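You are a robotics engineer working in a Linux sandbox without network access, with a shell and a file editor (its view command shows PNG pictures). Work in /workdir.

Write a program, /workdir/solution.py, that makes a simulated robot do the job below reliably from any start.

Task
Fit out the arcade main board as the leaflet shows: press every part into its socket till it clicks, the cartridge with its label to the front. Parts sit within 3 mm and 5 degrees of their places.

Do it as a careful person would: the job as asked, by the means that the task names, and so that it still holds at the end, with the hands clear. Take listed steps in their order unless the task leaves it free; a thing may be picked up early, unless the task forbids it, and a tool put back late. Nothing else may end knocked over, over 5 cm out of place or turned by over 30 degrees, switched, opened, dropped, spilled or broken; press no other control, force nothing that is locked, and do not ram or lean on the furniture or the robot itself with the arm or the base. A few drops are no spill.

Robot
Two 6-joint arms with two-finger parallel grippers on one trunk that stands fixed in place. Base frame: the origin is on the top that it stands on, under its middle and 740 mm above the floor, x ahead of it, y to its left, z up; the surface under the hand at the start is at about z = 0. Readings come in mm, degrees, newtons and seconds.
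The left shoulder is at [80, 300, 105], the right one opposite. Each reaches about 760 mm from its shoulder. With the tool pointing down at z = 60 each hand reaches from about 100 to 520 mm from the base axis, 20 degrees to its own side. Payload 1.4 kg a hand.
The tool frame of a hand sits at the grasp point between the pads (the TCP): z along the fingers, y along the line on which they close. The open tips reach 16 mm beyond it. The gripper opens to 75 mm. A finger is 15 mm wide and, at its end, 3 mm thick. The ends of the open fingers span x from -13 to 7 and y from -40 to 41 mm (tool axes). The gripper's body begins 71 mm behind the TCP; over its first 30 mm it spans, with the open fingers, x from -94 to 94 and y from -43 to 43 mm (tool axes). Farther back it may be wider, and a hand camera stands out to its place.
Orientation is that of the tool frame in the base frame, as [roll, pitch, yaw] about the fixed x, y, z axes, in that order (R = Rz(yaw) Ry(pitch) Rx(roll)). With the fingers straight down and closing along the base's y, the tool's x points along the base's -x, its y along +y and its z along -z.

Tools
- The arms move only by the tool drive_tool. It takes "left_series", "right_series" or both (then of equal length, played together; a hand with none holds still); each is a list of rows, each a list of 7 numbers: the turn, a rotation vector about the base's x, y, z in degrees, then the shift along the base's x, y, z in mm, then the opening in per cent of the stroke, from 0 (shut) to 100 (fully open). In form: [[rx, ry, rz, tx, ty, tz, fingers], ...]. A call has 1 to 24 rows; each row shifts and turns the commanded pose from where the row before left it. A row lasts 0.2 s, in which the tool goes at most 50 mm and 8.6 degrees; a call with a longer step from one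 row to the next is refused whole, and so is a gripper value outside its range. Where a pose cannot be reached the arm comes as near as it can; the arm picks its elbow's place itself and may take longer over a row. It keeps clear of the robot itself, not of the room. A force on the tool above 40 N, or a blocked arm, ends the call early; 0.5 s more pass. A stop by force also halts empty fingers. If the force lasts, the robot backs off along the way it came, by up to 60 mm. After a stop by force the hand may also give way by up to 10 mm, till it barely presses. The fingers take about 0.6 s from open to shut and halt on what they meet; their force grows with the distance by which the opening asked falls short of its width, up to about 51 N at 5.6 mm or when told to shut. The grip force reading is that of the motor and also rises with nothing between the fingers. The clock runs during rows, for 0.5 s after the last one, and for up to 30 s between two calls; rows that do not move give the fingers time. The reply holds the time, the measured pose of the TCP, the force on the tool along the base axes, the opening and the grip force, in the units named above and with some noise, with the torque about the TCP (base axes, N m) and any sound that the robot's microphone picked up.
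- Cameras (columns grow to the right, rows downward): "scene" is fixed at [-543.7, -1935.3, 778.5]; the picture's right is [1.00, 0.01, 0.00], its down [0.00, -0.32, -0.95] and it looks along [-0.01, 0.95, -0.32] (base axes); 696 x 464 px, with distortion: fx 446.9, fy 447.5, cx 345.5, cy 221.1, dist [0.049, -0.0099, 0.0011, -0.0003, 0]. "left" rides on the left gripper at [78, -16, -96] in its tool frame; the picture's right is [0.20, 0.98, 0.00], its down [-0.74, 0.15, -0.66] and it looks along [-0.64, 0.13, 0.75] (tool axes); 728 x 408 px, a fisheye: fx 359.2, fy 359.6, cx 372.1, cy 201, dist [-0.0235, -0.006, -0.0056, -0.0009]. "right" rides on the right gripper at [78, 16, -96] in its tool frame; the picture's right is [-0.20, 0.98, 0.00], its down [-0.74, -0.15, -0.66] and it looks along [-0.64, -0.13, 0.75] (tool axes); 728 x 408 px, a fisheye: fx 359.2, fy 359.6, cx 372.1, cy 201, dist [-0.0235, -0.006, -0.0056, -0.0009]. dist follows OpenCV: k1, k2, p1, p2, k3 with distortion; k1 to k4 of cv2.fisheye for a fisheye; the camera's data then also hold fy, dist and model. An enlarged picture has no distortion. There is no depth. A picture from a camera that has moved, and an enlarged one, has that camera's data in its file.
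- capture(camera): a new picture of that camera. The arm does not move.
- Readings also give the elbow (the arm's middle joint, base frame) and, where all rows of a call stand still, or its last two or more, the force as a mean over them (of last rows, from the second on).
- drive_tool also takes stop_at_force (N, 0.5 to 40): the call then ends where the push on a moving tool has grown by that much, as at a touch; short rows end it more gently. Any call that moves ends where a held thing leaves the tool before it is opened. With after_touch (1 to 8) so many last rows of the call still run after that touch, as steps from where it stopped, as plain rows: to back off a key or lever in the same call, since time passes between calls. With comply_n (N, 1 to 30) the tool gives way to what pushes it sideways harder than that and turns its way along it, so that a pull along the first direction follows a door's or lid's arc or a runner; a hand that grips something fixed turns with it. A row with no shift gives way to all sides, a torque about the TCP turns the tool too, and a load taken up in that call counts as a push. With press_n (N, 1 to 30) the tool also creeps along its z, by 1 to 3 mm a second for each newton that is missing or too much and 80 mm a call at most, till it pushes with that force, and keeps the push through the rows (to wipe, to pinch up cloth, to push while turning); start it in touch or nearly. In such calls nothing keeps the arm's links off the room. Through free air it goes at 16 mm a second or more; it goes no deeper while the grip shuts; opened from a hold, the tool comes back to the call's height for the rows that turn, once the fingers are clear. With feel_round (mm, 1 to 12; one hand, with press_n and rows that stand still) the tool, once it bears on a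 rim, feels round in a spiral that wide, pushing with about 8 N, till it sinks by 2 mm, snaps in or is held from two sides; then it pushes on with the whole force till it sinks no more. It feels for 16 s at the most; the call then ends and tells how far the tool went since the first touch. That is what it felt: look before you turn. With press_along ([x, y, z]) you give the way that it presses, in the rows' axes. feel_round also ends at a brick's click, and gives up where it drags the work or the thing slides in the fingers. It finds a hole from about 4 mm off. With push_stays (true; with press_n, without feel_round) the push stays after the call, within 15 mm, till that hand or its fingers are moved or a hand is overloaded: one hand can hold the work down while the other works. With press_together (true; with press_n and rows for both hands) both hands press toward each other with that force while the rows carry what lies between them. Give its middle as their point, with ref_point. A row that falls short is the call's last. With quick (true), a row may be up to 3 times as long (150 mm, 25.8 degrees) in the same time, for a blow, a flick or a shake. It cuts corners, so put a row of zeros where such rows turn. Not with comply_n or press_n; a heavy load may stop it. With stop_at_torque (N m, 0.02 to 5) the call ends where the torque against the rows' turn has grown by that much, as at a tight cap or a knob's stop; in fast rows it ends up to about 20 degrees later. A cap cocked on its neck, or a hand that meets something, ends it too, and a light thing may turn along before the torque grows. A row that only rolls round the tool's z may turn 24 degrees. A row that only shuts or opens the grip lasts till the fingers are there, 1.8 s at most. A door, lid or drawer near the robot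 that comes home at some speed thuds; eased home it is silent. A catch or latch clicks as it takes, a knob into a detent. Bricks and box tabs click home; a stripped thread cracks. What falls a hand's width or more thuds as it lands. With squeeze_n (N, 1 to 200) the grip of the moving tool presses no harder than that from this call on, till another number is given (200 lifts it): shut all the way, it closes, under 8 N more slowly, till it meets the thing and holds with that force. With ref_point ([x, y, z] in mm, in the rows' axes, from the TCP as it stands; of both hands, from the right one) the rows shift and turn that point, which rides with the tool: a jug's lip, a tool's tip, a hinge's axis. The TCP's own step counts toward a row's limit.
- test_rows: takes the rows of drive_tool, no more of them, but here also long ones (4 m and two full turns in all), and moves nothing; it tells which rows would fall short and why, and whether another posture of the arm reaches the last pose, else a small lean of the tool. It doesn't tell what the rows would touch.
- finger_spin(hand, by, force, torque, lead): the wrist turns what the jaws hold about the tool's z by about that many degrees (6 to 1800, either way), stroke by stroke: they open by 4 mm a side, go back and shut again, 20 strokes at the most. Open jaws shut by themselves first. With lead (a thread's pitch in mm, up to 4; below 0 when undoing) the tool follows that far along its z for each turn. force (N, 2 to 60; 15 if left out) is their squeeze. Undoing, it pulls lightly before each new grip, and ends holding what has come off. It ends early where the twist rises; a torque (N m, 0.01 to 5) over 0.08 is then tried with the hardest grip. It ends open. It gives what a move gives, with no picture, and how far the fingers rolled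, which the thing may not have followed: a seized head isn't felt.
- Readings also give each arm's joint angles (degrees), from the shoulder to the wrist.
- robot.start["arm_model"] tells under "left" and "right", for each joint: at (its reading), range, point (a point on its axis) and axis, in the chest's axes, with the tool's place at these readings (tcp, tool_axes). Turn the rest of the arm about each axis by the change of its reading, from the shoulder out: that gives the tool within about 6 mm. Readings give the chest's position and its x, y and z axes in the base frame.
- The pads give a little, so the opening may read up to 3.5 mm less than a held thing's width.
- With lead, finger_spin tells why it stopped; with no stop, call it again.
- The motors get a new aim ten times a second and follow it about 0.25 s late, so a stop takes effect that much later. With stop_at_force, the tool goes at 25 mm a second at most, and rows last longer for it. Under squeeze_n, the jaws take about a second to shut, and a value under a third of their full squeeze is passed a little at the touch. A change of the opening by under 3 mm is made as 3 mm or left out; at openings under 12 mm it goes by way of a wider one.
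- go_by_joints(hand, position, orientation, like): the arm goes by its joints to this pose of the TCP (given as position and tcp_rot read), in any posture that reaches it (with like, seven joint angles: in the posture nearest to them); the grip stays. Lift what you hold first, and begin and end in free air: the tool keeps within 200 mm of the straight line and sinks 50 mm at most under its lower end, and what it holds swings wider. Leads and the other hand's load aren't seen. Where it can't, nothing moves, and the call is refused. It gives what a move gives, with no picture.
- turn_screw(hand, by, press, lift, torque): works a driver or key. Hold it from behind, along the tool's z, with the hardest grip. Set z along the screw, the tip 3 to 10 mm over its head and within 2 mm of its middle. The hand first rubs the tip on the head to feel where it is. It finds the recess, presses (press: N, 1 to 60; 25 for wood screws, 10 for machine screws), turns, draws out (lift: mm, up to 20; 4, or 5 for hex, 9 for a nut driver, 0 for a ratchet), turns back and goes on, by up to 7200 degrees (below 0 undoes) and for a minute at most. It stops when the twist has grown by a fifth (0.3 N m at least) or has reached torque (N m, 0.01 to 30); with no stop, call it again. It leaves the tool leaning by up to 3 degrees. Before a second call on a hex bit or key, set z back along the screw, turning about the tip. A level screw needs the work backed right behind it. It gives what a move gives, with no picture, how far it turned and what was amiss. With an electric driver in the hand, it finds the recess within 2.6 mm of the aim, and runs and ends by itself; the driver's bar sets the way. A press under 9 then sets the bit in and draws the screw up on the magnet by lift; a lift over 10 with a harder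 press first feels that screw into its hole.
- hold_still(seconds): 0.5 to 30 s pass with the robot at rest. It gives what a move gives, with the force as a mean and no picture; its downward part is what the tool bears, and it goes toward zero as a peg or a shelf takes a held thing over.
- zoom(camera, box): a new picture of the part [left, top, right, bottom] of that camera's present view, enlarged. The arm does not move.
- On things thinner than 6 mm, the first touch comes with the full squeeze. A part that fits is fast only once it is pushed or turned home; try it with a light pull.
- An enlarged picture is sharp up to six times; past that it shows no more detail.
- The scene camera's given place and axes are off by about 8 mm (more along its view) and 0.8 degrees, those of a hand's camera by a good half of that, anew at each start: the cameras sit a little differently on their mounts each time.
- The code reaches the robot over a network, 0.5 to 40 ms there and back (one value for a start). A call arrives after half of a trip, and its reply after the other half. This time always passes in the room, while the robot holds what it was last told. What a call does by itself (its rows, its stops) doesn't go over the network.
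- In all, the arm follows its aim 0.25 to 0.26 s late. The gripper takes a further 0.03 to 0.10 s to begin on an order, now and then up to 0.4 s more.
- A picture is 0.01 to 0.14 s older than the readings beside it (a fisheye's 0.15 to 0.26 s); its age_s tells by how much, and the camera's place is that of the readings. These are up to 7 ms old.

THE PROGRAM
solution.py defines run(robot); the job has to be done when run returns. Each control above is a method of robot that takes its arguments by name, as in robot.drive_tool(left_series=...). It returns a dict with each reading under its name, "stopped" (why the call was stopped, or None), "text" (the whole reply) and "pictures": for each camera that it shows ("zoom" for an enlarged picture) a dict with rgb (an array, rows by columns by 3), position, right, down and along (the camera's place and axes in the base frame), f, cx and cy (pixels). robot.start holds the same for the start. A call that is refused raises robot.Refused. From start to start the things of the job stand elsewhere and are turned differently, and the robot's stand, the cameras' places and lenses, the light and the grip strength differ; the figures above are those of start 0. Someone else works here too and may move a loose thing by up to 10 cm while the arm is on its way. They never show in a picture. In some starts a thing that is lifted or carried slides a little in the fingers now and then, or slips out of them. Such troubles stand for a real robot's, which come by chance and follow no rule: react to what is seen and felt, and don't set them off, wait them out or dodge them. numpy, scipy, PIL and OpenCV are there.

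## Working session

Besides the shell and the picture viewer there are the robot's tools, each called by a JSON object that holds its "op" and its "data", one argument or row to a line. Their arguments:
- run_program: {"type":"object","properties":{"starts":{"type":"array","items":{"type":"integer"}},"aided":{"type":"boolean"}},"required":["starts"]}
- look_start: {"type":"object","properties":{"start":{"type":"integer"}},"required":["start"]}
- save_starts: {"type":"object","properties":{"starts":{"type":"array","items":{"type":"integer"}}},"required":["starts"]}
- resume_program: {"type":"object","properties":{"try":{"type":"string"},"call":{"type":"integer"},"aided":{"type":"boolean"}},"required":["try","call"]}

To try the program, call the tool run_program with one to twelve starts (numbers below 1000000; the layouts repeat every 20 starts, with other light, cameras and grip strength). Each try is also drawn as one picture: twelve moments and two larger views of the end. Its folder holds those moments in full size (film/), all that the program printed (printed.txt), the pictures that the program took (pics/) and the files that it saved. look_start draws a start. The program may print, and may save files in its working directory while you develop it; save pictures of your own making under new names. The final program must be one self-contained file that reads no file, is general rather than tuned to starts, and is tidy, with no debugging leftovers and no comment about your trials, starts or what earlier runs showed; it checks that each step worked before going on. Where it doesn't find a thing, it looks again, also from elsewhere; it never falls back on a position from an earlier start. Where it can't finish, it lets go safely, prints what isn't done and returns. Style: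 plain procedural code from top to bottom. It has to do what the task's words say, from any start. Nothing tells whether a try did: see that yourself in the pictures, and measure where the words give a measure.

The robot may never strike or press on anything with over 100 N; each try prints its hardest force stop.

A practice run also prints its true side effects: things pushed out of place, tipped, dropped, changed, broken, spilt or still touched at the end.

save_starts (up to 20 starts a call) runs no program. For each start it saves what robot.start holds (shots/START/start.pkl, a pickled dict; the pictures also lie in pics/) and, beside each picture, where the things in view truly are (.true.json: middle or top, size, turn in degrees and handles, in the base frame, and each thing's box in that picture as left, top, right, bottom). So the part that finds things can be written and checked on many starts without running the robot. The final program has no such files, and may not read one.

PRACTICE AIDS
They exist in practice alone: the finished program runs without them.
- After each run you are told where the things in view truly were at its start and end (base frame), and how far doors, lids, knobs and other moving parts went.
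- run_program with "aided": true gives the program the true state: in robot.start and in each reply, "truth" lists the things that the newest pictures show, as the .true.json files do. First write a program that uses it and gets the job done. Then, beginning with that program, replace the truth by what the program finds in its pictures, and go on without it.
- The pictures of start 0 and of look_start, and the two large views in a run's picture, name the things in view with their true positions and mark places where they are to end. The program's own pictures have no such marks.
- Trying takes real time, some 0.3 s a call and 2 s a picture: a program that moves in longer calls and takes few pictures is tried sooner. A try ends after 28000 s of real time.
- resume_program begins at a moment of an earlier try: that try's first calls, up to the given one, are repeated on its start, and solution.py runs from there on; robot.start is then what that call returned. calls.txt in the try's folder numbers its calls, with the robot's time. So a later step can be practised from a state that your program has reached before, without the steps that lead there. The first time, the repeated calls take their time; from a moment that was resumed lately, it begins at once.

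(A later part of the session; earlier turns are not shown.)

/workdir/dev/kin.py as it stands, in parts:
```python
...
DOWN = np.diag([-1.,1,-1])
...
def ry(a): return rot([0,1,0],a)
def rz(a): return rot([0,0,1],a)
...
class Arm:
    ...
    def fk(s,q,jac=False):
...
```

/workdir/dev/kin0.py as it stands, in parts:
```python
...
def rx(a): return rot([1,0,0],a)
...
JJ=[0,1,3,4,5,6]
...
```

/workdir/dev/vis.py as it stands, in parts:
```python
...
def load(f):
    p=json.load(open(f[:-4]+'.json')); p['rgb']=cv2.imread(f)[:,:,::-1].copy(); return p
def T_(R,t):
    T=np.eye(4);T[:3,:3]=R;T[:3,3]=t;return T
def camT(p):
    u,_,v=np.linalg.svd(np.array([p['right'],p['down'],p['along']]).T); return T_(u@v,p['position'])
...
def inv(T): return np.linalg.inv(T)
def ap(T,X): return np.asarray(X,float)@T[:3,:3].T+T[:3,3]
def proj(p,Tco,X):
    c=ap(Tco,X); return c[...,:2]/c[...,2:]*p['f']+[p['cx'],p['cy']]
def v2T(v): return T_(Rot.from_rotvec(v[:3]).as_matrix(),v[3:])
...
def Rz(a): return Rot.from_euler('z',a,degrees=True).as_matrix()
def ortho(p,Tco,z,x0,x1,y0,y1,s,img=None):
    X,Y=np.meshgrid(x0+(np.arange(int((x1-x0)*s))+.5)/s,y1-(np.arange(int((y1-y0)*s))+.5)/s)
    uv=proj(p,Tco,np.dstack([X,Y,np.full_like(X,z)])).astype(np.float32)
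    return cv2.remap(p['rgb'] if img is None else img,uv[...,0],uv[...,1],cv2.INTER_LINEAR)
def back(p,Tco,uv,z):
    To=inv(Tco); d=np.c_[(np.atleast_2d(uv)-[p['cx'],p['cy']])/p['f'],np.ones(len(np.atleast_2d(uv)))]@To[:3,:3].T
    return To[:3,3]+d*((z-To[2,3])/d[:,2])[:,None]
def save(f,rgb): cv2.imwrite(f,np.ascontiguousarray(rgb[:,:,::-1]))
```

View /workdir/v/a.png

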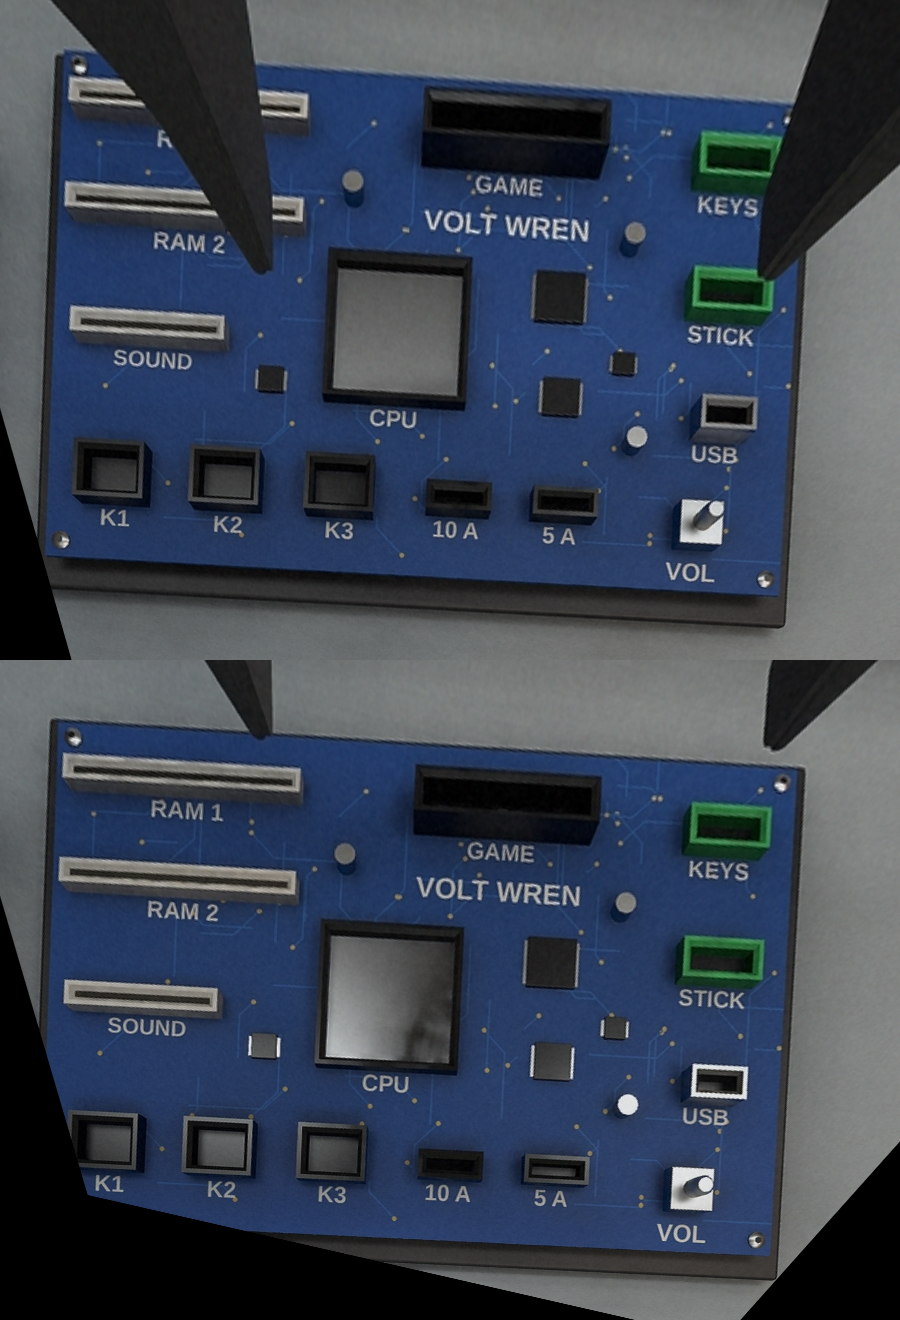

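```bash
cd /workdir/dev; cat > b2.py <<'EOF'
from vis import *
from scipy.spatial import cKDTree
def vias(p,scale):
    a=p['rgb'].astype(np.float32)
    y=(a[...,0]*.7+a[...,1]*.3-a[...,2])
    s=cv2.GaussianBlur(a.sum(2),(0,0),8)/3+15
    r=max(1.,.7*scale)
    g=cv2.GaussianBlur(y,(0,0),r*.6); k=int(r*2.2)*2+1
    bg=cv2.morphologyEx(g,cv2.MORPH_OPEN,cv2.getStructuringElement(cv2.MORPH_ELLIPSE,(k+2,k+2)))
    d=(g-bg)/s
    mx=cv2.dilate(d,np.ones((5,5)))
    out=[]
    for v,u in zip(*np.nonzero((d==mx)&(d>.35)&(bg/s<-.25)&(g/s>.05))):
        h=k//2+2
        if min(u,v)<h or max(u,v)>727-h: continue
        w=d[v-h:v+h+1,u-h:u+h+1]; 
        n,l=cv2.connectedComponents((w>.4*d[v,u]).astype(np.uint8)); m=l==l[h,h]
        if m[0].any() or m[-1].any() or m[:,0].any() or m[:,-1].any(): continue
        w=np.clip(w-.4*d[v,u],0,.3*d[v,u])*m
        yy,xx=np.mgrid[-h:h+1,-h:h+1]
        c=np.array([u+(w*xx).sum()/w.sum(),v+(w*yy).sum()/w.sum()])
        if not any(np.linalg.norm(c-o)<2 for o in out): out.append(c)
    return np.array(out).reshape(-1,2)
if __name__=='__main__':
    TB=T_(Rz(-89),[408,-53,0]); Z=14
    fs=['../runs/004_start0/pics/023_zoom.png','../runs/004_start0/pics/026_zoom.png']+sorted(glob.glob('../runs/005_start0/pics/*zoom.png'))[:38]
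    V=[]
    for f in fs:
        p=load(f); T=inv(camT(p))@TB
        c=back(p,T,[[364,364]],Z); sc=p['f']/ap(T,c)[0,2]
        V.append(dict(f=f,p=p,T=T,uv=vias(p,sc)))
    M=back(V[0]['p'],V[0]['T'],V[0]['uv'],Z)[:,:2]
    def refine(v,M,thr):
        for t in thr:
            X=back(v['p'],v['T'],v['uv'],Z)[:,:2]; d,j=cKDTree(M).query(X); ok=d<t
            if ok.sum()<5: return None
            P=np.c_[M[j[ok]],np.full(ok.sum(),Z)];T0=v['T']
            r=least_squares(lambda x:(proj(v['p'],T0@v2T(x),P)-v['uv'][ok]).ravel(),np.zeros(6),loss='soft_l1',x_scale=[.01]*3+[1]*3)
            v['T']=T0@v2T(r.x)
        v['ok']=ok;v['j']=j;return ok
    good=[]
    for v in V:
        if len(v['uv'])<6: print(v['f'],'few');continue
        X=back(v['p'],v['T'],v['uv'],Z)[:,:2]; best=(0,)
        tr=cKDTree(M)
        for a in np.arange(-8,8.1,1):
          for s in (.96,1,1.04):
            c=X.mean(0);Y=(X-c)@Rz(a)[:2,:2].T*s+c
            D=(M[None]-Y[:,None]).reshape(-1,2);D=D[abs(D).max(1)<35]
            n=np.array([len(q) for q in cKDTree(D).query_ball_point(D,1.5)]);i=n.argmax()
            if n[i]>best[0]:best=(n[i],Y+D[i])
        d,j=tr.query(best[1]);ok=d<2
        P=np.c_[M[j[ok]],np.full(ok.sum(),Z)];T0=v['T']
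        r=least_squares(lambda x:np.r_[(proj(v['p'],T0@v2T(x),P)-v['uv'][ok]).ravel(),x[:3]*20],np.zeros(6),loss='soft_l1',x_scale=[.01]*3+[1]*3);v['T']=T0@v2T(r.x)
        ok=refine(v,M,[2.5,2,1.5,1])
        print(v['f'][-28:],len(X),best[0],None if ok is None else ok.sum())
        if ok is not None and ok.sum()>=max(7,.4*len(X)):
            good.append(v);X=back(v['p'],v['T'],v['uv'],Z)[:,:2]
            d,j=cKDTree(M).query(X); M=np.vstack([M,X[(d>1.2)&(abs(X[:,0])<135)&(abs(X[:,1])<95)]])
    for it in range(3):
        for v in good: refine(v,M,[1,.8])
        cnt=np.bincount(np.concatenate([v['j'][v['ok']] for v in good]),minlength=len(M))
        M=M[cnt>=2]
        for v in good: refine(v,M,[1,.8])
        def res(x):
            MM=np.c_[M+x[:M.size].reshape(-1,2),np.full(len(M),Z)];o=[x[:M.size]*.02]
            for i,v in enumerate(good):
                o.append((proj(v['p'],v['T']@v2T(x[M.size+6*i:][:6]*[.01,.01,.01,1,1,1]),MM[v['j'][v['ok']]])-v['uv'][v['ok']]).ravel())
            return np.concatenate(o)
        r=least_squares(res,np.zeros(M.size+6*len(good)),loss='soft_l1',f_scale=.3,max_nfev=12)
        x=r.x
        for i,v in enumerate(good): v['T']=v['T']@v2T(x[M.size+6*i:][:6]*[.01,.01,.01,1,1,1])
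        M=M+x[:M.size].reshape(-1,2)
        print(len(M),np.median(abs(r.fun[M.size:])),np.std(r.fun[M.size:]))
    pickle.dump((M,[(v['f'],v['T']) for v in good]),open('b2.pkl','wb'))
    O=np.array([ortho(v['p'],v['T'],Z,-135,135,-95,95,5) for v in good[:34]]).astype(np.float32)
    O[O.sum(3)==0]=np.nan
    o=np.nan_to_num(np.nanmedian(O[::2],0)).astype(np.uint8)
    for m in M: cv2.circle(o,(int((m[0]+135)*5),int((95-m[1])*5)),9,(255,0,0),1)
    save('../v/a.png',o)
EOF
time python3 b2.py 2>&1 | tail -50
```

```text
004_start0/pics/023_zoom.png 35 35 35
004_start0/pics/026_zoom.png 7 7 7
005_start0/pics/003_zoom.png 41 23 23
005_start0/pics/004_zoom.png 27 26 26
005_start0/pics/006_zoom.png 41 36 36
005_start0/pics/007_zoom.png 28 28 28
005_start0/pics/010_zoom.png 43 39 39
005_start0/pics/011_zoom.png 22 22 22
005_start0/pics/013_zoom.png 33 33 33
005_start0/pics/014_zoom.png 22 22 22
005_start0/pics/016_zoom.png 24 24 24
005_start0/pics/017_zoom.png 16 16 16
005_start0/pics/019_zoom.png 24 22 22
005_start0/pics/020_zoom.png 14 14 14
005_start0/pics/022_zoom.png 32 32 32
005_start0/pics/023_zoom.png 13 13 13
005_start0/pics/026_zoom.png 35 35 35
005_start0/pics/027_zoom.png 17 17 17
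005_start0/pics/029_zoom.png 26 26 26
005_start0/pics/030_zoom.png 14 14 14
005_start0/pics/032_zoom.png 29 24 29
005_start0/pics/033_zoom.png 18 19 18
005_start0/pics/036_zoom.png 17 17 17
005_start0/pics/037_zoom.png 10 10 10
005_start0/pics/039_zoom.png 16 16 16
005_start0/pics/040_zoom.png 11 11 11
005_start0/pics/042_zoom.png 18 18 18
005_start0/pics/043_zoom.png 12 12 12
005_start0/pics/046_zoom.png 32 32 32
005_start0/pics/047_zoom.png 25 25 25
005_start0/pics/049_zoom.png 26 26 26
005_start0/pics/050_zoom.png 19 19 19
005_start0/pics/052_zoom.png 29 26 27
005_start0/pics/053_zoom.png 13 13 13
005_start0/pics/058_zoom.png 42 40 40
005_start0/pics/062_zoom.png 40 40 40
005_start0/pics/065_zoom.png 39 39 39
005_start0/pics/069_zoom.png 41 40 40
005_start0/pics/072_zoom.png 41 39 39
005_start0/pics/076_zoom.png 32 32 32
56 0.027642757804102303 0.08052077751174641
56 0.025057989842906636 0.07842370210527326
56 0.025058483729054615 0.07842371899624047
real	0m25.451s
user	0m27.195s
sys	0m3.218s
```

View /workdir/v/a.png

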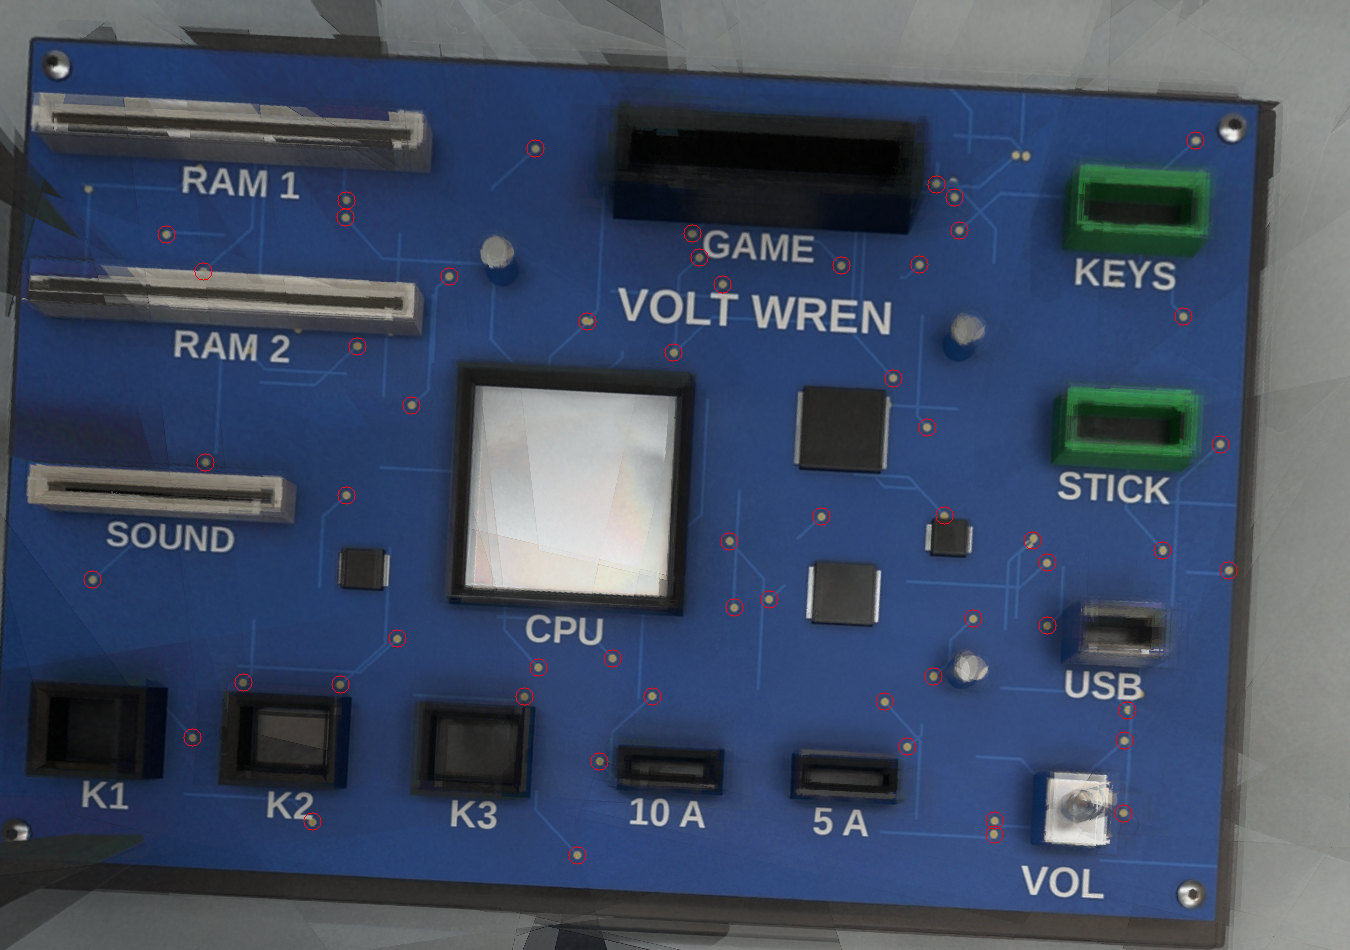

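```bash
cd /workdir/dev; cat > b3.py <<'EOF'
from vis import *
from scipy.ndimage import map_coordinates
M,V=pickle.load(open('b2.pkl','rb'))
V=[(load(f),T) for f,T in V[:35]]
for p,T in V: p['g']=cv2.GaussianBlur(p['rgb'].astype(np.float32),(0,0),.7)
def prof(img,uv,n,L):
    s=np.arange(-L,L+.01,.5); P=uv[:,None]+n[:,None]*s[None,:,None]
    return s,cv2.remap(img,P[...,0].astype(np.float32),P[...,1].astype(np.float32),cv2.INTER_LINEAR)
# PCB outline in the old gauge
src=np.array([[32,38],[1258,102],[1215,918]])/5*[1,-1]+[-135,95]; dst=np.array([[-120,80],[120,80],[120,-80.]])
A,_=cv2.estimateAffinePartial2D(dst,src); 
x=np.array([np.hypot(A[0,0],A[1,0]),np.arctan2(A[1,0],A[0,0]),A[0,2],A[1,2],80.])
def W(x,P): return np.c_[x[0]*P@Rz(np.degrees(x[1]))[:2,:2].T+x[2:4],np.full(len(P),14)]
def pts(x):
    t=np.linspace(-.95,.95,60);o=np.ones(60);b=x[4]
    return np.vstack([np.c_[t*120,b*o],np.c_[t*120,-b*o],np.c_[120*o,t*b],np.c_[-120*o,t*b]]),np.repeat([[0,1],[0,-1],[1,0],[-1,0]],60,0)
for L in (8,4,3):
    obs=[]
    P,N=pts(x)
    for p,T in V:
        uv=proj(p,T,W(x,P));t=proj(p,T,W(x,P+N[:,::-1]*.1))-uv;n=t[:,::-1]*[1,-1];n/=np.linalg.norm(n,axis=1)[:,None]
        n*=np.sign(((proj(p,T,W(x,P+N*.1))-uv)*n).sum(1))[:,None]
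        s,I=prof(p['g'],uv,n,L);b=I[...,2]-I[...,0];g=-np.gradient(b,axis=1)
        k=g[:,1:-1].argmax(1)+1;i=np.arange(len(k));gm=g[i,k];o=s[k]+.5*.5*(g[i,k-1]-g[i,k+1])/(g[i,k-1]-2*gm+g[i,k+1]-1e-9)
        cam=inv(T)[:3,3]; front=((cam[:2]-W(x,P)[:,:2])*N).sum(1)>0
        ok=(gm>4)&(uv.min(1)>10)&(uv.max(1)<717)&~front
        obs.append((p,T,ok,uv+n*o[:,None],n))
    f=lambda x:np.concatenate([((proj(p,T,W(x,pts(x)[0]))-u)*n).sum(1)[ok] for p,T,ok,u,n in obs])
    r=least_squares(f,x,loss='cauchy',f_scale=.3,x_scale=[.01,.01,1,1,1]);x=r.x;print(x,np.median(abs(r.fun)),np.sum([o[2].reshape(4,60).sum(1) for o in obs],0))
# new gauge: PCB top is z=0
R=Rz(np.degrees(x[1]));t=np.array([x[2],x[3],14]);s=x[0]
M2=((np.c_[M,np.full(len(M),14)]-t)@R/s)[:,:2]
_,V0=pickle.load(open('b2.pkl','rb'))
V2=[(f,T_(T[:3,:3]@R,ap(T,t)/s)) for f,T in V0]
pickle.dump((M2,V2),open('b3.pkl','wb'))
for f,T in V2[:35:2]:
    TB=camT(load(f))@T
    print(f[-12:],TB[:3,3].round(1),Rot.from_matrix(TB[:3,:3]@Rz(89)).as_rotvec(degrees=True).round(2))
O=np.array([ortho(load(f),T,0,-130,130,-90,90,5) for f,T in V2[:34:2]]).astype(np.float32)
O[O.sum(3)==0]=np.nan
o=np.nan_to_num(np.nanmedian(O,0)).astype(np.uint8)
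for a in range(-120,121,20): cv2.line(o,((a+130)*5,0),((a+130)*5,900),(255,255,0),1);cv2.putText(o,str(a),((a+130)*5+2,12),0,.45,(255,255,0))
for a in range(-80,81,20): cv2.line(o,(0,(90-a)*5),(1300,(90-a)*5),(255,255,0),1);cv2.putText(o,str(a),(2,(90-a)*5-2),0,.45,(255,255,0))
save('../v/a.png',o)
EOF
time python3 b3.py 2>&1 | grep -v -i warn
```

```text
[ 1.02133843e+00 -5.26426638e-02 -1.01489364e+01 -1.21445085e+00
  7.99926111e+01] 0.10215832744446902 [660 255 714 302]
[ 1.02136567e+00 -5.26453638e-02 -1.01520238e+01 -1.21439451e+00
  7.99894101e+01] 0.08339510177418993 [666 250 704 303]
[ 1.02136885e+00 -5.26445222e-02 -1.01519594e+01 -1.21590100e+00
  7.99876727e+01] 0.08530332961392174 [665 250 703 303]
023_zoom.png [404.6 -43.4  18.4] [ 1.27 -0.94 -2.67]
003_zoom.png [406.5 -47.4  17.9] [ 0.27 -0.71 -2.72]
006_zoom.png [407.3 -44.9  18.1] [ 0.49 -0.96 -2.67]
010_zoom.png [402.3 -45.6  18.4] [ 0.73 -0.69 -2.72]
013_zoom.png [406.3 -47.4  18.3] [ 0.48 -0.99 -2.81]
016_zoom.png [409.7 -44.5  16. ] [ 0.48 -1.36 -2.86]
019_zoom.png [402.1 -42.7  18. ] [ 0.75 -0.85 -2.76]
022_zoom.png [402.2 -45.7  18.5] [ 0.82 -0.91 -2.69]
026_zoom.png [398.6 -48.4  18.6] [ 0.75 -0.85 -2.42]
029_zoom.png [404.1 -55.4  18.1] [ 0.56 -1.3  -2.87]
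032_zoom.png [403.  -55.9  19.9] [ 0.78 -1.21 -2.63]
036_zoom.png [395.6 -55.1  19.1] [ 1.03 -0.97 -2.71]
039_zoom.png [396.8 -55.9  19. ] [ 1.22 -0.82 -2.86]
042_zoom.png [395.5 -55.   19.1] [ 0.98 -0.82 -3.03]
046_zoom.png [413.8 -46.4  19.2] [ 0.86 -1.05 -2.92]
049_zoom.png [416.1 -47.5  18.8] [ 0.62 -1.14 -2.88]
052_zoom.png [407.5 -41.5  18.2] [ 1.16 -0.98 -2.68]
058_zoom.png [401.9 -45.5  18.9] [ 0.75 -0.76 -2.64]
real	0m9.969s
user	0m7.790s
sys	0m2.384s
```

View /workdir/v/a.png

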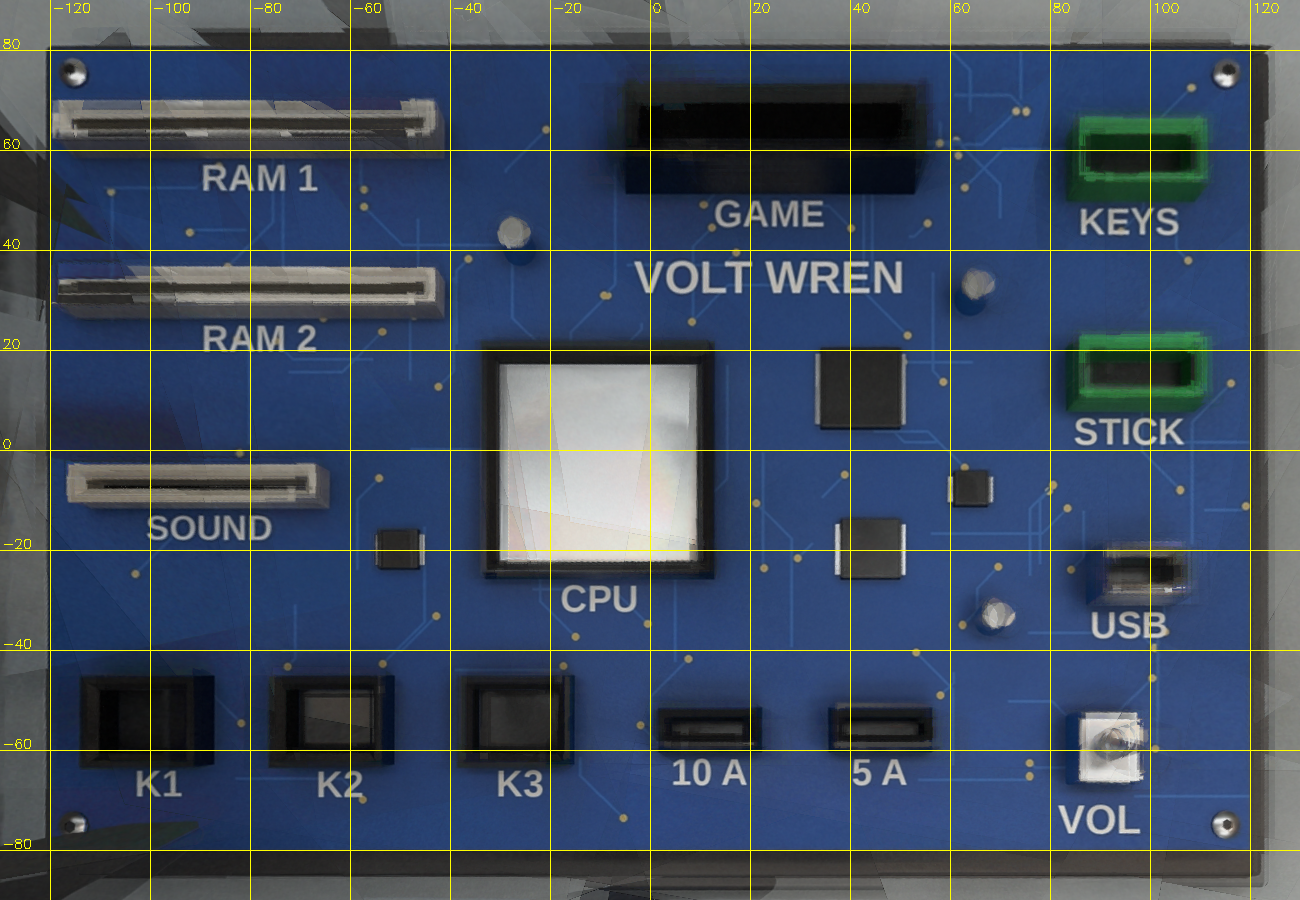

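```bash
cd /workdir/dev; cat > reach.py <<'EOF'
import numpy as np, pickle, json
from kin import *
# closed form IK of the ideal arm
def ik(h,p,R):
    s=1 if h=='left' else -1
    z=R[:,2]
    w=p-z*165.3+R[:,0]*0   # wrist point on roll axis
    best=None
    return w
SO=dict(ram1=(-78,62),ram2=(-78,30),snd=(-88,-8),cpu=(-10,-2),game=(24,60),keys=(96,56),stick=(96,14),usb=(96,-26),vol=(90,-60),k1=(-98,-55),k2=(-62,-55),k3=(-26,-55),f10=(12,-56),f5=(46,-56))
for s in range(20):
    t=json.load(open(f'../shots/{s}/pics/000_scene.true.json'))['things']
    b=t[0]; B=rz(b['yaw'])
    out=[]
    for n,xy in SO.items():
        p=np.array(b['centre'][:2])+B[:2,:2]@xy
        h=300 if n in('ram1','ram2','snd','cpu','game') else -300
        out.append('%s %d/%d'%(n,np.hypot(p[0]-60,p[1]-h),np.hypot(p[0]-60,p[1]+h)))
    print(s,b['centre'][:2],b['yaw'],' '.join(out))
st=pickle.load(open('../shots/0/start.pkl','rb'))
a=Arm(st,'right'); 
q=np.array([0,0,90,90,90,0.]); p,R,J,P=a.fk(q,True); print(p.round(1),R.round(3),P.round(1),J[3:].T.round(3))
a=Arm(st,'left'); 
q=np.array([0,0,90,90,90,0.]); p,R,J,P=a.fk(q,True); print(p.round(1),R.round(3),P.round(1),J[3:].T.round(3))
EOF
python3 reach.py
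```

```text
0 [408.0, -53.0] -89.0 ram1 491/522 ram2 466/497 snd 429/476 cpu 487/430 game 555/465 keys 433/604 stick 393/577 usb 356/553 vol 328/530 k1 450/387 k2 424/412 k3 399/439 f10 374/468 f5 354/495
1 [371.0, -35.0] 104.0 ram1 503/321 ram2 514/351 snd 539/385 cpu 466/406 game 409/368 keys 416/346 stick 448/367 usb 480/391 vol 505/418 k1 429/569 k2 437/538 k3 448/507 f10 464/476 f5 479/449
2 [253.0, 24.0] -72.0 ram1 292/475 ram2 275/452 snd 250/435 cpu 326/382 game 380/410 keys 372/445 stick 334/432 usb 299/424 vol 274/413 k1 415/228 k2 385/263 k3 357/299 f10 328/336 f5 304/370
3 [227.0, -15.0] -168.0 ram1 441/351 ram2 412/369 snd 382/400 cpu 357/338 game 409/270 keys 226/398 stick 262/356 usb 298/316 vol 331/282 k1 438/348 k2 412/329 k3 388/313 f10 366/299 f5 348/291
4 [300.0, -153.0] -178.0 ram1 604/331 ram2 576/340 snd 550/363 cpu 515/291 game 558/234 keys 170/532 stick 194/492 usb 221/453 vol 251/422 k1 393/518 k2 362/496 k3 332/476 f10 303/457 f5 278/442
5 [321.0, 38.0] -89.0 ram1 370/526 ram2 342/507 snd 305/494 cpu 361/433 game 429/450 keys 400/478 stick 367/452 usb 338/429 vol 319/407 k1 480/262 k2 448/287 k3 417/313 f10 384/343 f5 356/371
6 [376.0, -30.0] 83.0 ram1 468/316 ram2 489/339 snd 522/362 cpu 464/409 game 395/397 keys 460/354 stick 482/390 usb 506/426 vol 522/459 k1 395/562 k2 415/538 k3 437/516 f10 463/494 f5 487/476
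7 [317.0, 34.0] -3.0 ram1 270/439 ram2 294/409 snd 317/371 cpu 364/414 game 351/484 keys 524/415 stick 492/437 usb 464/460 vol 436/476 k1 324/352 k2 341/371 k3 361/392 f10 384/418 f5 407/441
8 [329.0, 20.0] 78.0 ram1 393/320 ram2 415/335 snd 449/347 cpu 395/410 game 325/415 keys 485/292 stick 499/330 usb 515/368 vol 525/402 k1 369/491 k2 396/469 k3 425/448 f10 457/429 f5 485/414
9 [372.0, 23.0] 106.0 ram1 459/358 ram2 471/387 snd 497/419 cpu 426/445 game 366/412 keys 462/306 stick 493/331 usb 524/357 vol 548/386 k1 461/529 k2 472/499 k3 486/469 f10 503/440 f5 520/414
10 [255.0, -25.0] -76.0 ram1 332/435 ram2 317/412 snd 293/395 cpu 368/342 game 422/371 keys 335/487 stick 296/475 usb 260/466 vol 234/455 k1 375/270 k2 345/305 k3 317/341 f10 288/378 f5 264/412
11 [362.0, -1.0] -86.0 ram1 419/523 ram2 394/500 snd 358/481 cpu 417/430 game 484/458 keys 419/535 stick 381/510 usb 347/488 vol 322/466 k1 460/317 k2 431/343 k3 404/371 f10 375/401 f5 352/430
12 [240.0, 17.0] -94.0 ram1 324/462 ram2 298/447 snd 263/442 cpu 326/372 game 391/374 keys 315/446 stick 289/423 usb 267/404 vol 257/385 k1 438/224 k2 403/252 k3 369/283 f10 332/316 f5 300/346
13 [401.0, -41.0] -102.0 ram1 501/527 ram2 472/507 snd 433/493 cpu 475/434 game 545/453 keys 405/583 stick 371/551 usb 341/521 vol 321/492 k1 478/386 k2 446/402 k3 416/422 f10 384/443 f5 357/465
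14 [352.0, -16.0] -78.0 ram1 405/502 ram2 384/476 snd 352/454 cpu 420/411 game 483/448 keys 418/541 stick 378/521 usb 340/504 vol 311/486 k1 428/317 k2 402/349 k3 378/381 f10 354/415 f5 335/446
15 [329.0, 14.0] 172.0 ram1 492/415 ram2 472/437 snd 460/472 cpu 399/420 game 416/350 keys 318/367 stick 357/334 usb 395/304 vol 429/285 k1 515/446 k2 493/414 k3 473/383 f10 455/350 f5 441/322
16 [389.0, -42.0] 105.0 ram1 521/333 ram2 532/364 snd 556/399 cpu 484/416 game 426/375 keys 419/363 stick 452/385 usb 485/408 vol 512/435 k1 444/586 k2 451/555 k3 460/525 f10 474/494 f5 488/466
17 [312.0, -39.0] -84.0 ram1 397/460 ram2 376/437 snd 344/419 cpu 412/367 game 475/397 keys 361/533 stick 322/513 usb 286/496 vol 260/479 k1 399/310 k2 369/341 k3 341/373 f10 313/407 f5 290/439
18 [378.0, -51.0] -99.0 ram1 483/503 ram2 455/482 snd 417/467 cpu 465/409 game 535/431 keys 386/578 stick 351/548 usb 319/521 vol 297/495 k1 451/371 k2 419/392 k3 389/414 f10 358/439 f5 332/464
19 [333.0, -34.0] 21.0 ram1 352/345 ram2 383/326 snd 420/298 cpu 430/371 game 384/429 keys 491/422 stick 475/458 usb 463/493 vol 449/520 k1 269/466 k2 303/470 k3 337/477 f10 374/488 f5 407/499
[ 281.  -300.   188.7] [[-1.  0.  0.]
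 [ 0.  1.  0.]
 [-0.  0. -1.]] [[  60.  -299.9   64.1]
 [  80.  -299.8  105. ]
 [  79.9 -299.9  369. ]
 [ 325.  -299.9  429. ]
 [ 364.5 -299.9  355.1]
 [ 325.  -299.9  319.7]] [[ 0.  0.  1.]
 [ 0.  1.  0.]
 [ 0.  1. -0.]
 [ 0.  1.  0.]
 [-1.  0.  0.]
 [ 0.  0. -1.]]
[281.  300.2 188.7] [[-1.  0.  0.]
 [ 0.  1. -0.]
 [-0. -0. -1.]] [[ 60.  300.1  64.1]
 [ 80.  300.  105. ]
 [ 80.  300.1 369.1]
 [324.9 300.1 429. ]
 [364.5 300.1 355.1]
 [325.  300.1 319.7]] [[ 0.  0. -1.]
 [-0.  1.  0.]
 [-0.  1.  0.]
 [-0.  1. -0.]
 [ 1.  0.  0.]
 [-0.  0.  1.]]
```

```bash
cd /workdir/dev; cat > reach.py <<'EOF'
import numpy as np, pickle, json
from kin import *
def ik(h,p,R):
    s=1 if h=='left' else -1
    w=p-44*R[:,0]-166.4*R[:,2]-[60,300*s,105]
    az=np.degrees(np.arctan2(w[1],w[0])); L=rz(-az)@R
    z=L[:,2]; q5=np.degrees(np.arcsin(z[1])); el=np.arctan2(z[2],z[0])
    r=np.hypot(w[0],w[1])-20-73.9*np.cos(el); v=w[2]-73.9*np.sin(el); d=np.hypot(r,v)
    if d>510: return None,510-d
    a=np.arctan2(v,r)+np.arccos((264**2+d*d-252.2**2)/(2*264*d))
    fa=np.arctan2(v-264*np.sin(a),r-264*np.cos(a))-np.arctan2(60,245)
    q4=np.degrees(fa-el)
    x0=np.array([np.sin(el),0,-np.cos(el)]); roll=np.degrees(np.arctan2(np.cross(x0,L[:,0])@z,x0@L[:,0]))
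    return (az,90-np.degrees(a),d,q4,q5,roll),min(88-abs(q4),118-abs(roll),(510-d)/2)
SO=dict(ram1=(-78,62),ram2=(-78,30),snd=(-88,-8),cpu=(-10,-2),game=(24,60),keys=(96,56),stick=(96,14),usb=(96,-26),vol=(90,-60),k1=(-98,-55),k2=(-62,-55),k3=(-26,-55),f10=(12,-56),f5=(46,-56))
NM=dict(ram1='memory',ram2='memory',snd='sound',cpu='large',game='game',keys='term',stick='term',usb='wirel',vol='volume',k1='blue',k2='blue',k3='blue',f10='red',f5='orange')
if __name__=='__main__':
  st=pickle.load(open('../shots/0/start.pkl','rb'));a=Arm(st,'right')
  p,R=a.fk(np.array([20,30,60,70,70,50.]));print(ik('right',p,R))
  for sym in (0,1):
   print('sym',sym)
   for s in range(20):
    t=json.load(open(f'../shots/{s}/pics/000_scene.true.json'))['things']
    b=t[0]; B=rz(b['yaw']); out=[]
    for n,xy in SO.items():
        P=np.array(b['centre'][:2])+B[:2,:2]@xy
        cand=[x for x in t if x['name'].startswith(NM[n])]
        k={'ram2':1,'stick':1,'k2':1,'k3':2}.get(n,0); x=cand[min(k,len(cand)-1)]
        top=x['size'][2]+5; best=(999,'--')
        for h in ('left','right'):
          for g in (0,90,180,270):
            if n in('ram1','ram2','snd') and g%180: continue
            for fl in ((0,180) if (sym and n!='game') else (0,)):
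              for tilt in range(-40,41,5):
                G=rz(g)@ry(tilt)@DOWN
                m=min(min(ik(h,np.r_[x['centre'][:2],top+dz],rz(x['yaw'])@G)[1] for dz in (0,25)),min(ik(h,np.r_[P,top+10+dz],rz(b['yaw']+fl)@G)[1] for dz in (0,20)))
                c=abs(tilt)+(2 if g%180 else 0)
                if m>=5 and c<best[0]: best=(c,'%s%s%d'%(h[0],'w' if g%180 else '',tilt))
        if best[0]>3: out.append(n+':'+best[1])
    print(s,b['yaw'],' '.join(out))
EOF
time python3 reach.py
```

```text
((np.float64(20.005464403623552), np.float64(30.01816504107788), np.float64(474.8124963040109), np.float64(70.00680603968149), np.float64(20.00272617356326), np.float64(50.007188034152286)), np.float64(17.593751847994554))
sym 0
0 -89.0 ram1:l-20 ram2:l-10 cpu:l-15 game:r-40 k1:r-5
1 104.0 ram1:l-20 ram2:l-20 snd:l-30 cpu:lw5 usb:r-15 vol:r-25 f10:r-5 f5:r5
2 -72.0 
3 -168.0 
4 -178.0 ram1:r-35 ram2:r-30 snd:r-25 game:rw10 k3:r10
5 -89.0 game:l-5 k1:l-15
6 83.0 ram1:l-10 ram2:l-15 snd:l-30 cpu:l-10 keys:rw5 stick:r-15 usb:r-20 vol:r-25 f10:r-5 f5:r-15
7 -3.0 keys:rw-25 stick:r-15 usb:r-10
8 78.0 snd:l-5 stick:rw5 usb:rw15 vol:r-25 f10:r-5 f5:r-15
9 106.0 ram1:l-10 ram2:l-10 snd:l-20 keys:r-5 stick:r-20 usb:r-30 vol:r-40 f10:rw-20 f5:r20
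10 -76.0 game:l-5 f10:rw5
11 -86.0 game:l-20 vol:r15 k1:--
12 -94.0 
13 -102.0 ram1:l10 cpu:l-10 game:l30 k1:r-15
14 -78.0 game:l-20
15 172.0 ram1:l-20 ram2:l-10 snd:l-10 game:l-5 k1:r-25 k2:r-20 k3:r-10
16 105.0 ram1:l-25 ram2:l-25 snd:-- cpu:lw5 stick:r-5 usb:r-20 vol:r10
17 -84.0 game:l-15
18 -99.0 ram2:l-5 cpu:l-10 game:lw-35 k1:r-5
19 21.0 usb:rw-5
sym 1
0 -89.0 ram1:l-20 ram2:l-10 cpu:l-15 game:r-40 k1:r-5
1 104.0 ram1:l-20 ram2:l-20 snd:l-30 cpu:lw5 usb:r-15 vol:rw-20 f5:r5
2 -72.0 
3 -168.0 
4 -178.0 ram1:r-35 ram2:r-30 snd:r-25 game:rw10
5 -89.0 game:l-5
6 83.0 ram1:l-10 ram2:l-15 snd:l-30 cpu:l-10 keys:rw5 stick:r-15 usb:r-20 vol:r-25 f10:r-5 f5:r-15
7 -3.0 keys:rw-25 stick:r-15 usb:r-10
8 78.0 snd:l-5 stick:rw5 usb:rw15 vol:r-25 f10:r-5 f5:r-15
9 106.0 ram1:l-10 ram2:l-10 snd:l-20 keys:r-5 stick:rw-15 usb:rw-25 vol:rw-30 f10:r5 f5:r20
10 -76.0 game:l-5
11 -86.0 game:l-20 k1:rw-5
12 -94.0 
13 -102.0 ram1:l10 cpu:l-10 game:l30 k1:rw5
14 -78.0 game:l-20
15 172.0 ram1:l-20 ram2:l-10 snd:l-10 game:l-5 k1:r-25 k2:r-20 k3:r-10
16 105.0 ram1:l-25 ram2:l-25 snd:l-35 cpu:lw5 stick:r-5 usb:rw-15 vol:r10
17 -84.0 game:l-15
18 -99.0 ram2:l-5 cpu:l-10 game:lw-35 k1:r-5
19 21.0 
real	0m30.635s
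user	0m30.575s
sys	0m0.123s
```

```bash
cd /workdir; cat > dev/base0.py <<'EOF'
class Bot:
    def __init__(s,robot):
        s.robot=robot; s.r=robot.start; s.log=[]
        s.arm={h:Arm(robot.start,h) for h in ('left','right')}
        s.cmd={h:s.pose(h) for h in ('left','right')}; s.g={'left':100,'right':100}
    def pose(s,h):
        r=s.r; return np.array(r[h+'_position'],float), Rot.from_euler('xyz', r[h+'_tcp_rot'], degrees=True).as_matrix()
    def rows(s,h,rows,**kw):
        s.r=s.robot.drive_tool(**{h+'_series':[[float(v) for v in r] for r in rows]},**kw)
        p,R=s.cmd[h]
        for r in rows: p=p+np.array(r[3:6]); R=Rot.from_rotvec(r[:3],degrees=True).as_matrix()@R
        s.cmd[h]=(p,R)
        if 'out of reach' in s.r['text'] or s.r['stopped']:
            print('STOP',s.r['stopped'],[l for l in s.r['text'].split('\n') if 'reach' in l]); s.cmd[h]=s.pose(h)
    def go(s,h,p,R,g=None,step=35,wait=2,say=False,**kw):
        p0,R0=s.cmd[h]; p=np.array(p,float)
        if g is not None: s.g[h]=g
        g=s.g[h]
        q,mg=s.arm[h].ik(p,R,np.array(s.r[h+'_joint angles'])[JJ])
        if mg<1: print('SKIP',h,p,mg); return False
        d=p-p0; rv=Rot.from_matrix(R@R0.T).as_rotvec(degrees=True)
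        n=int(max(np.linalg.norm(d)/step,np.linalg.norm(rv)/8,0))+1
        rows=[list(rv/n)+list(d/n)+[g]]*n+[[0]*6+[g]]*wait
        for i in range(0,len(rows),24): s.rows(h,rows[i:i+24],**kw)
        pm,Rm=s.pose(h)
        if say: print(h,'cmd',p.round(1),'margin',int(mg),'err',(pm-p).round(1),Rot.from_matrix(Rm@R.T).as_rotvec(degrees=True).round(1),'F',s.r[h+'_contact_force'],s.r['stopped'])
        return True
    def note(s,tag,h,p=None):
        s.log.append(dict(tag=tag,h=h,r={k:v for k,v in s.r.items() if k not in('pictures','arm_model')},p=p,cmd=dict(s.cmd)))
    def snap(s,h,box,tag):
        s.note(tag,h,s.robot.zoom(camera=h,box=box)['pictures']['zoom'])
    def dump(s):
        for e in s.log:
            if e['p'] is not None and 'rgb' in e['p']: e['p']=dict(e['p']); e['p']['sum']=int(e['p'].pop('rgb').sum())
        pickle.dump(s.log,open('log.pkl','wb'))
W=[212,0,532,280]; N=[292,90,452,230]; TT=[272,0,472,130]
EOF
cat > dev/e4.py <<'EOF'
def run(robot):
    b=Bot(robot); rng=np.random.default_rng(1)
    try:
        b.go('left',[300,300,130],DOWN); b.go('right',[300,-300,130],DOWN)
        for h,sg in (('right',-1),('left',1)):
            b.go(h,[260,150*sg,130],DOWN)
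            for i in range(22):
                yaw=-sg*rng.uniform(-30,125)
                if b.go(h,[rng.uniform(190,300),17+rng.uniform(-60,100)*sg,rng.uniform(65,120)],rz(yaw)@rx(rng.uniform(-10,10))@ry(rng.uniform(-15,5))@DOWN): b.snap(h,W,'cal')
            p=np.array([250,17+70*sg,70.]);R=rz(-90*sg)@DOWN
            b.go(h,p,R);b.snap(h,W,'step')
            for ax in range(3):
                for d in [.5]*10+[-.5]*12:
                    p[ax]+=d; b.go(h,p,R,wait=1)
                    if h=='right' and ax==0: b.snap(h,W,'step')
                    else: b.note('step',h)
            for i in range(8):
                p0=p+rng.uniform(-4,4,3); b.go(h,p0,R); b.note('pre',h)
                amp=[3,-5.5,4.5,-3.5,2.5,-1.5,.7,-.2]
                v=np.array([1,-sg*1.,1])*.8 if i%2 else np.array([1,sg*.2,-1.])
                b.rows(h,[[0,0,0,*(v*a),100] for a in amp]); b.note('dith',h)
            b.go(h,[260,150*sg,130],DOWN); b.go(h,[300,300*sg,130],DOWN)
        # gripper shape: the left camera looks at the right gripper
        b.go('left',[250,200,170],rz(-90)@ry(-15)@DOWN,g=100); 
        for yaw,g in ((0,100),(0,0),(90,100),(90,15),(-60,15),(135,15)):
            b.go('right',[250,30,70],rz(yaw)@DOWN,g=g,wait=5); b.snap('left',[172,0,572,300],'grip'); b.snap('left',[292,90,452,230],'gripN'); b.snap('right',W,'gripown')
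    finally:
        b.dump()
EOF
cat dev/kin0.py dev/base0.py dev/e4.py > solution.py
```

```text
(no output)
```

{"op": "run_program", "data": {
  "starts": [12]
}}

```text
start 12: the program ran to its end; ended at 328 s after 308 calls; force stops 0; side effects: none; picture: runs/006_start12/film.png
truly, at the start (base frame, mm): arcade main board middle [240.0, 17.0, 16.0], turned -94.0 degrees; volume knob middle [320.0, -293.0, 14.0], turned -90.0 degrees; large heat sink middle [225.0, 243.0, 17.0], turned -90.0 degrees; memory card middle [336.0, 321.0, 21.0], turned -90.0 degrees; memory card middle [280.0, 321.0, 21.0], turned -90.0 degrees; sound card middle [220.0, 327.0, 23.0], turned -90.0 degrees; blue relay middle [242.0, -252.0, 20.0], turned -98.0 degrees; blue relay middle [210.0, -293.0, 20.0], turned -90.0 degrees; red fuse middle [286.0, -215.0, 16.0], turned 80.0 degrees; orange fuse middle [258.0, -197.0, 16.0], turned -90.0 degrees; terminal plug middle [320.0, -197.0, 17.0], turned -90.0 degrees; terminal plug middle [320.0, -245.0, 17.0], turned -90.0 degrees; wireless dongle middle [258.0, -293.0, 23.0], turned -90.0 degrees; game cartridge middle [315.0, 240.0, 36.0], turned -90.0 degrees; card tray middle [270.0, 285.0, 7.0], turned -90.0 degrees; component tray middle [270.0, -245.0, 7.0], turned -90.0 degrees
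truly, at the end (base frame, mm): arcade main board middle [240.0, 17.0, 16.0], turned -94.0 degrees; volume knob middle [320.0, -293.0, 14.0], turned -90.0 degrees; large heat sink middle [225.0, 243.0, 17.0], turned -90.0 degrees; memory card middle [336.0, 321.0, 21.0], turned -90.0 degrees; memory card middle [280.0, 321.0, 21.0], turned -90.0 degrees; sound card middle [220.0, 327.0, 23.0], turned -90.0 degrees; blue relay middle [210.0, -197.0, 20.0], turned -90.0 degrees; blue relay middle [242.0, -252.0, 20.0], turned -98.0 degrees; blue relay middle [210.0, -293.0, 20.0], turned -90.0 degrees; terminal plug middle [320.0, -197.0, 17.0], turned -90.0 degrees; terminal plug middle [320.0, -245.0, 17.0], turned -90.0 degrees; wireless dongle middle [258.0, -293.0, 23.0], turned -90.0 degrees; game cartridge middle [315.0, 240.0, 36.0], turned -90.0 degrees; card tray middle [270.0, 285.0, 7.0], turned -90.0 degrees; main board leaflet middle [517.0, -9.0, 133.0], turned -98.0 degrees; component tray middle [270.0, -245.0, 7.0], turned -90.0 degrees
SKIP left [257.80221702 -37.86698422 109.40825296] -1.6566677073948313
STOP None ['right hand out of reach, approached as far as the arm can: row 3 (row 3: the arm would meet the other arm; short by 0.0 mm and 7.0 degrees)']
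STOP None ['right hand out of reach, approached as far as the arm can: row 1 (row 1: the arm would meet the other arm; short by 0.0 mm and 8.0 degrees)']
SKIP right [250.  30.  70.] -173.2383836484596
```

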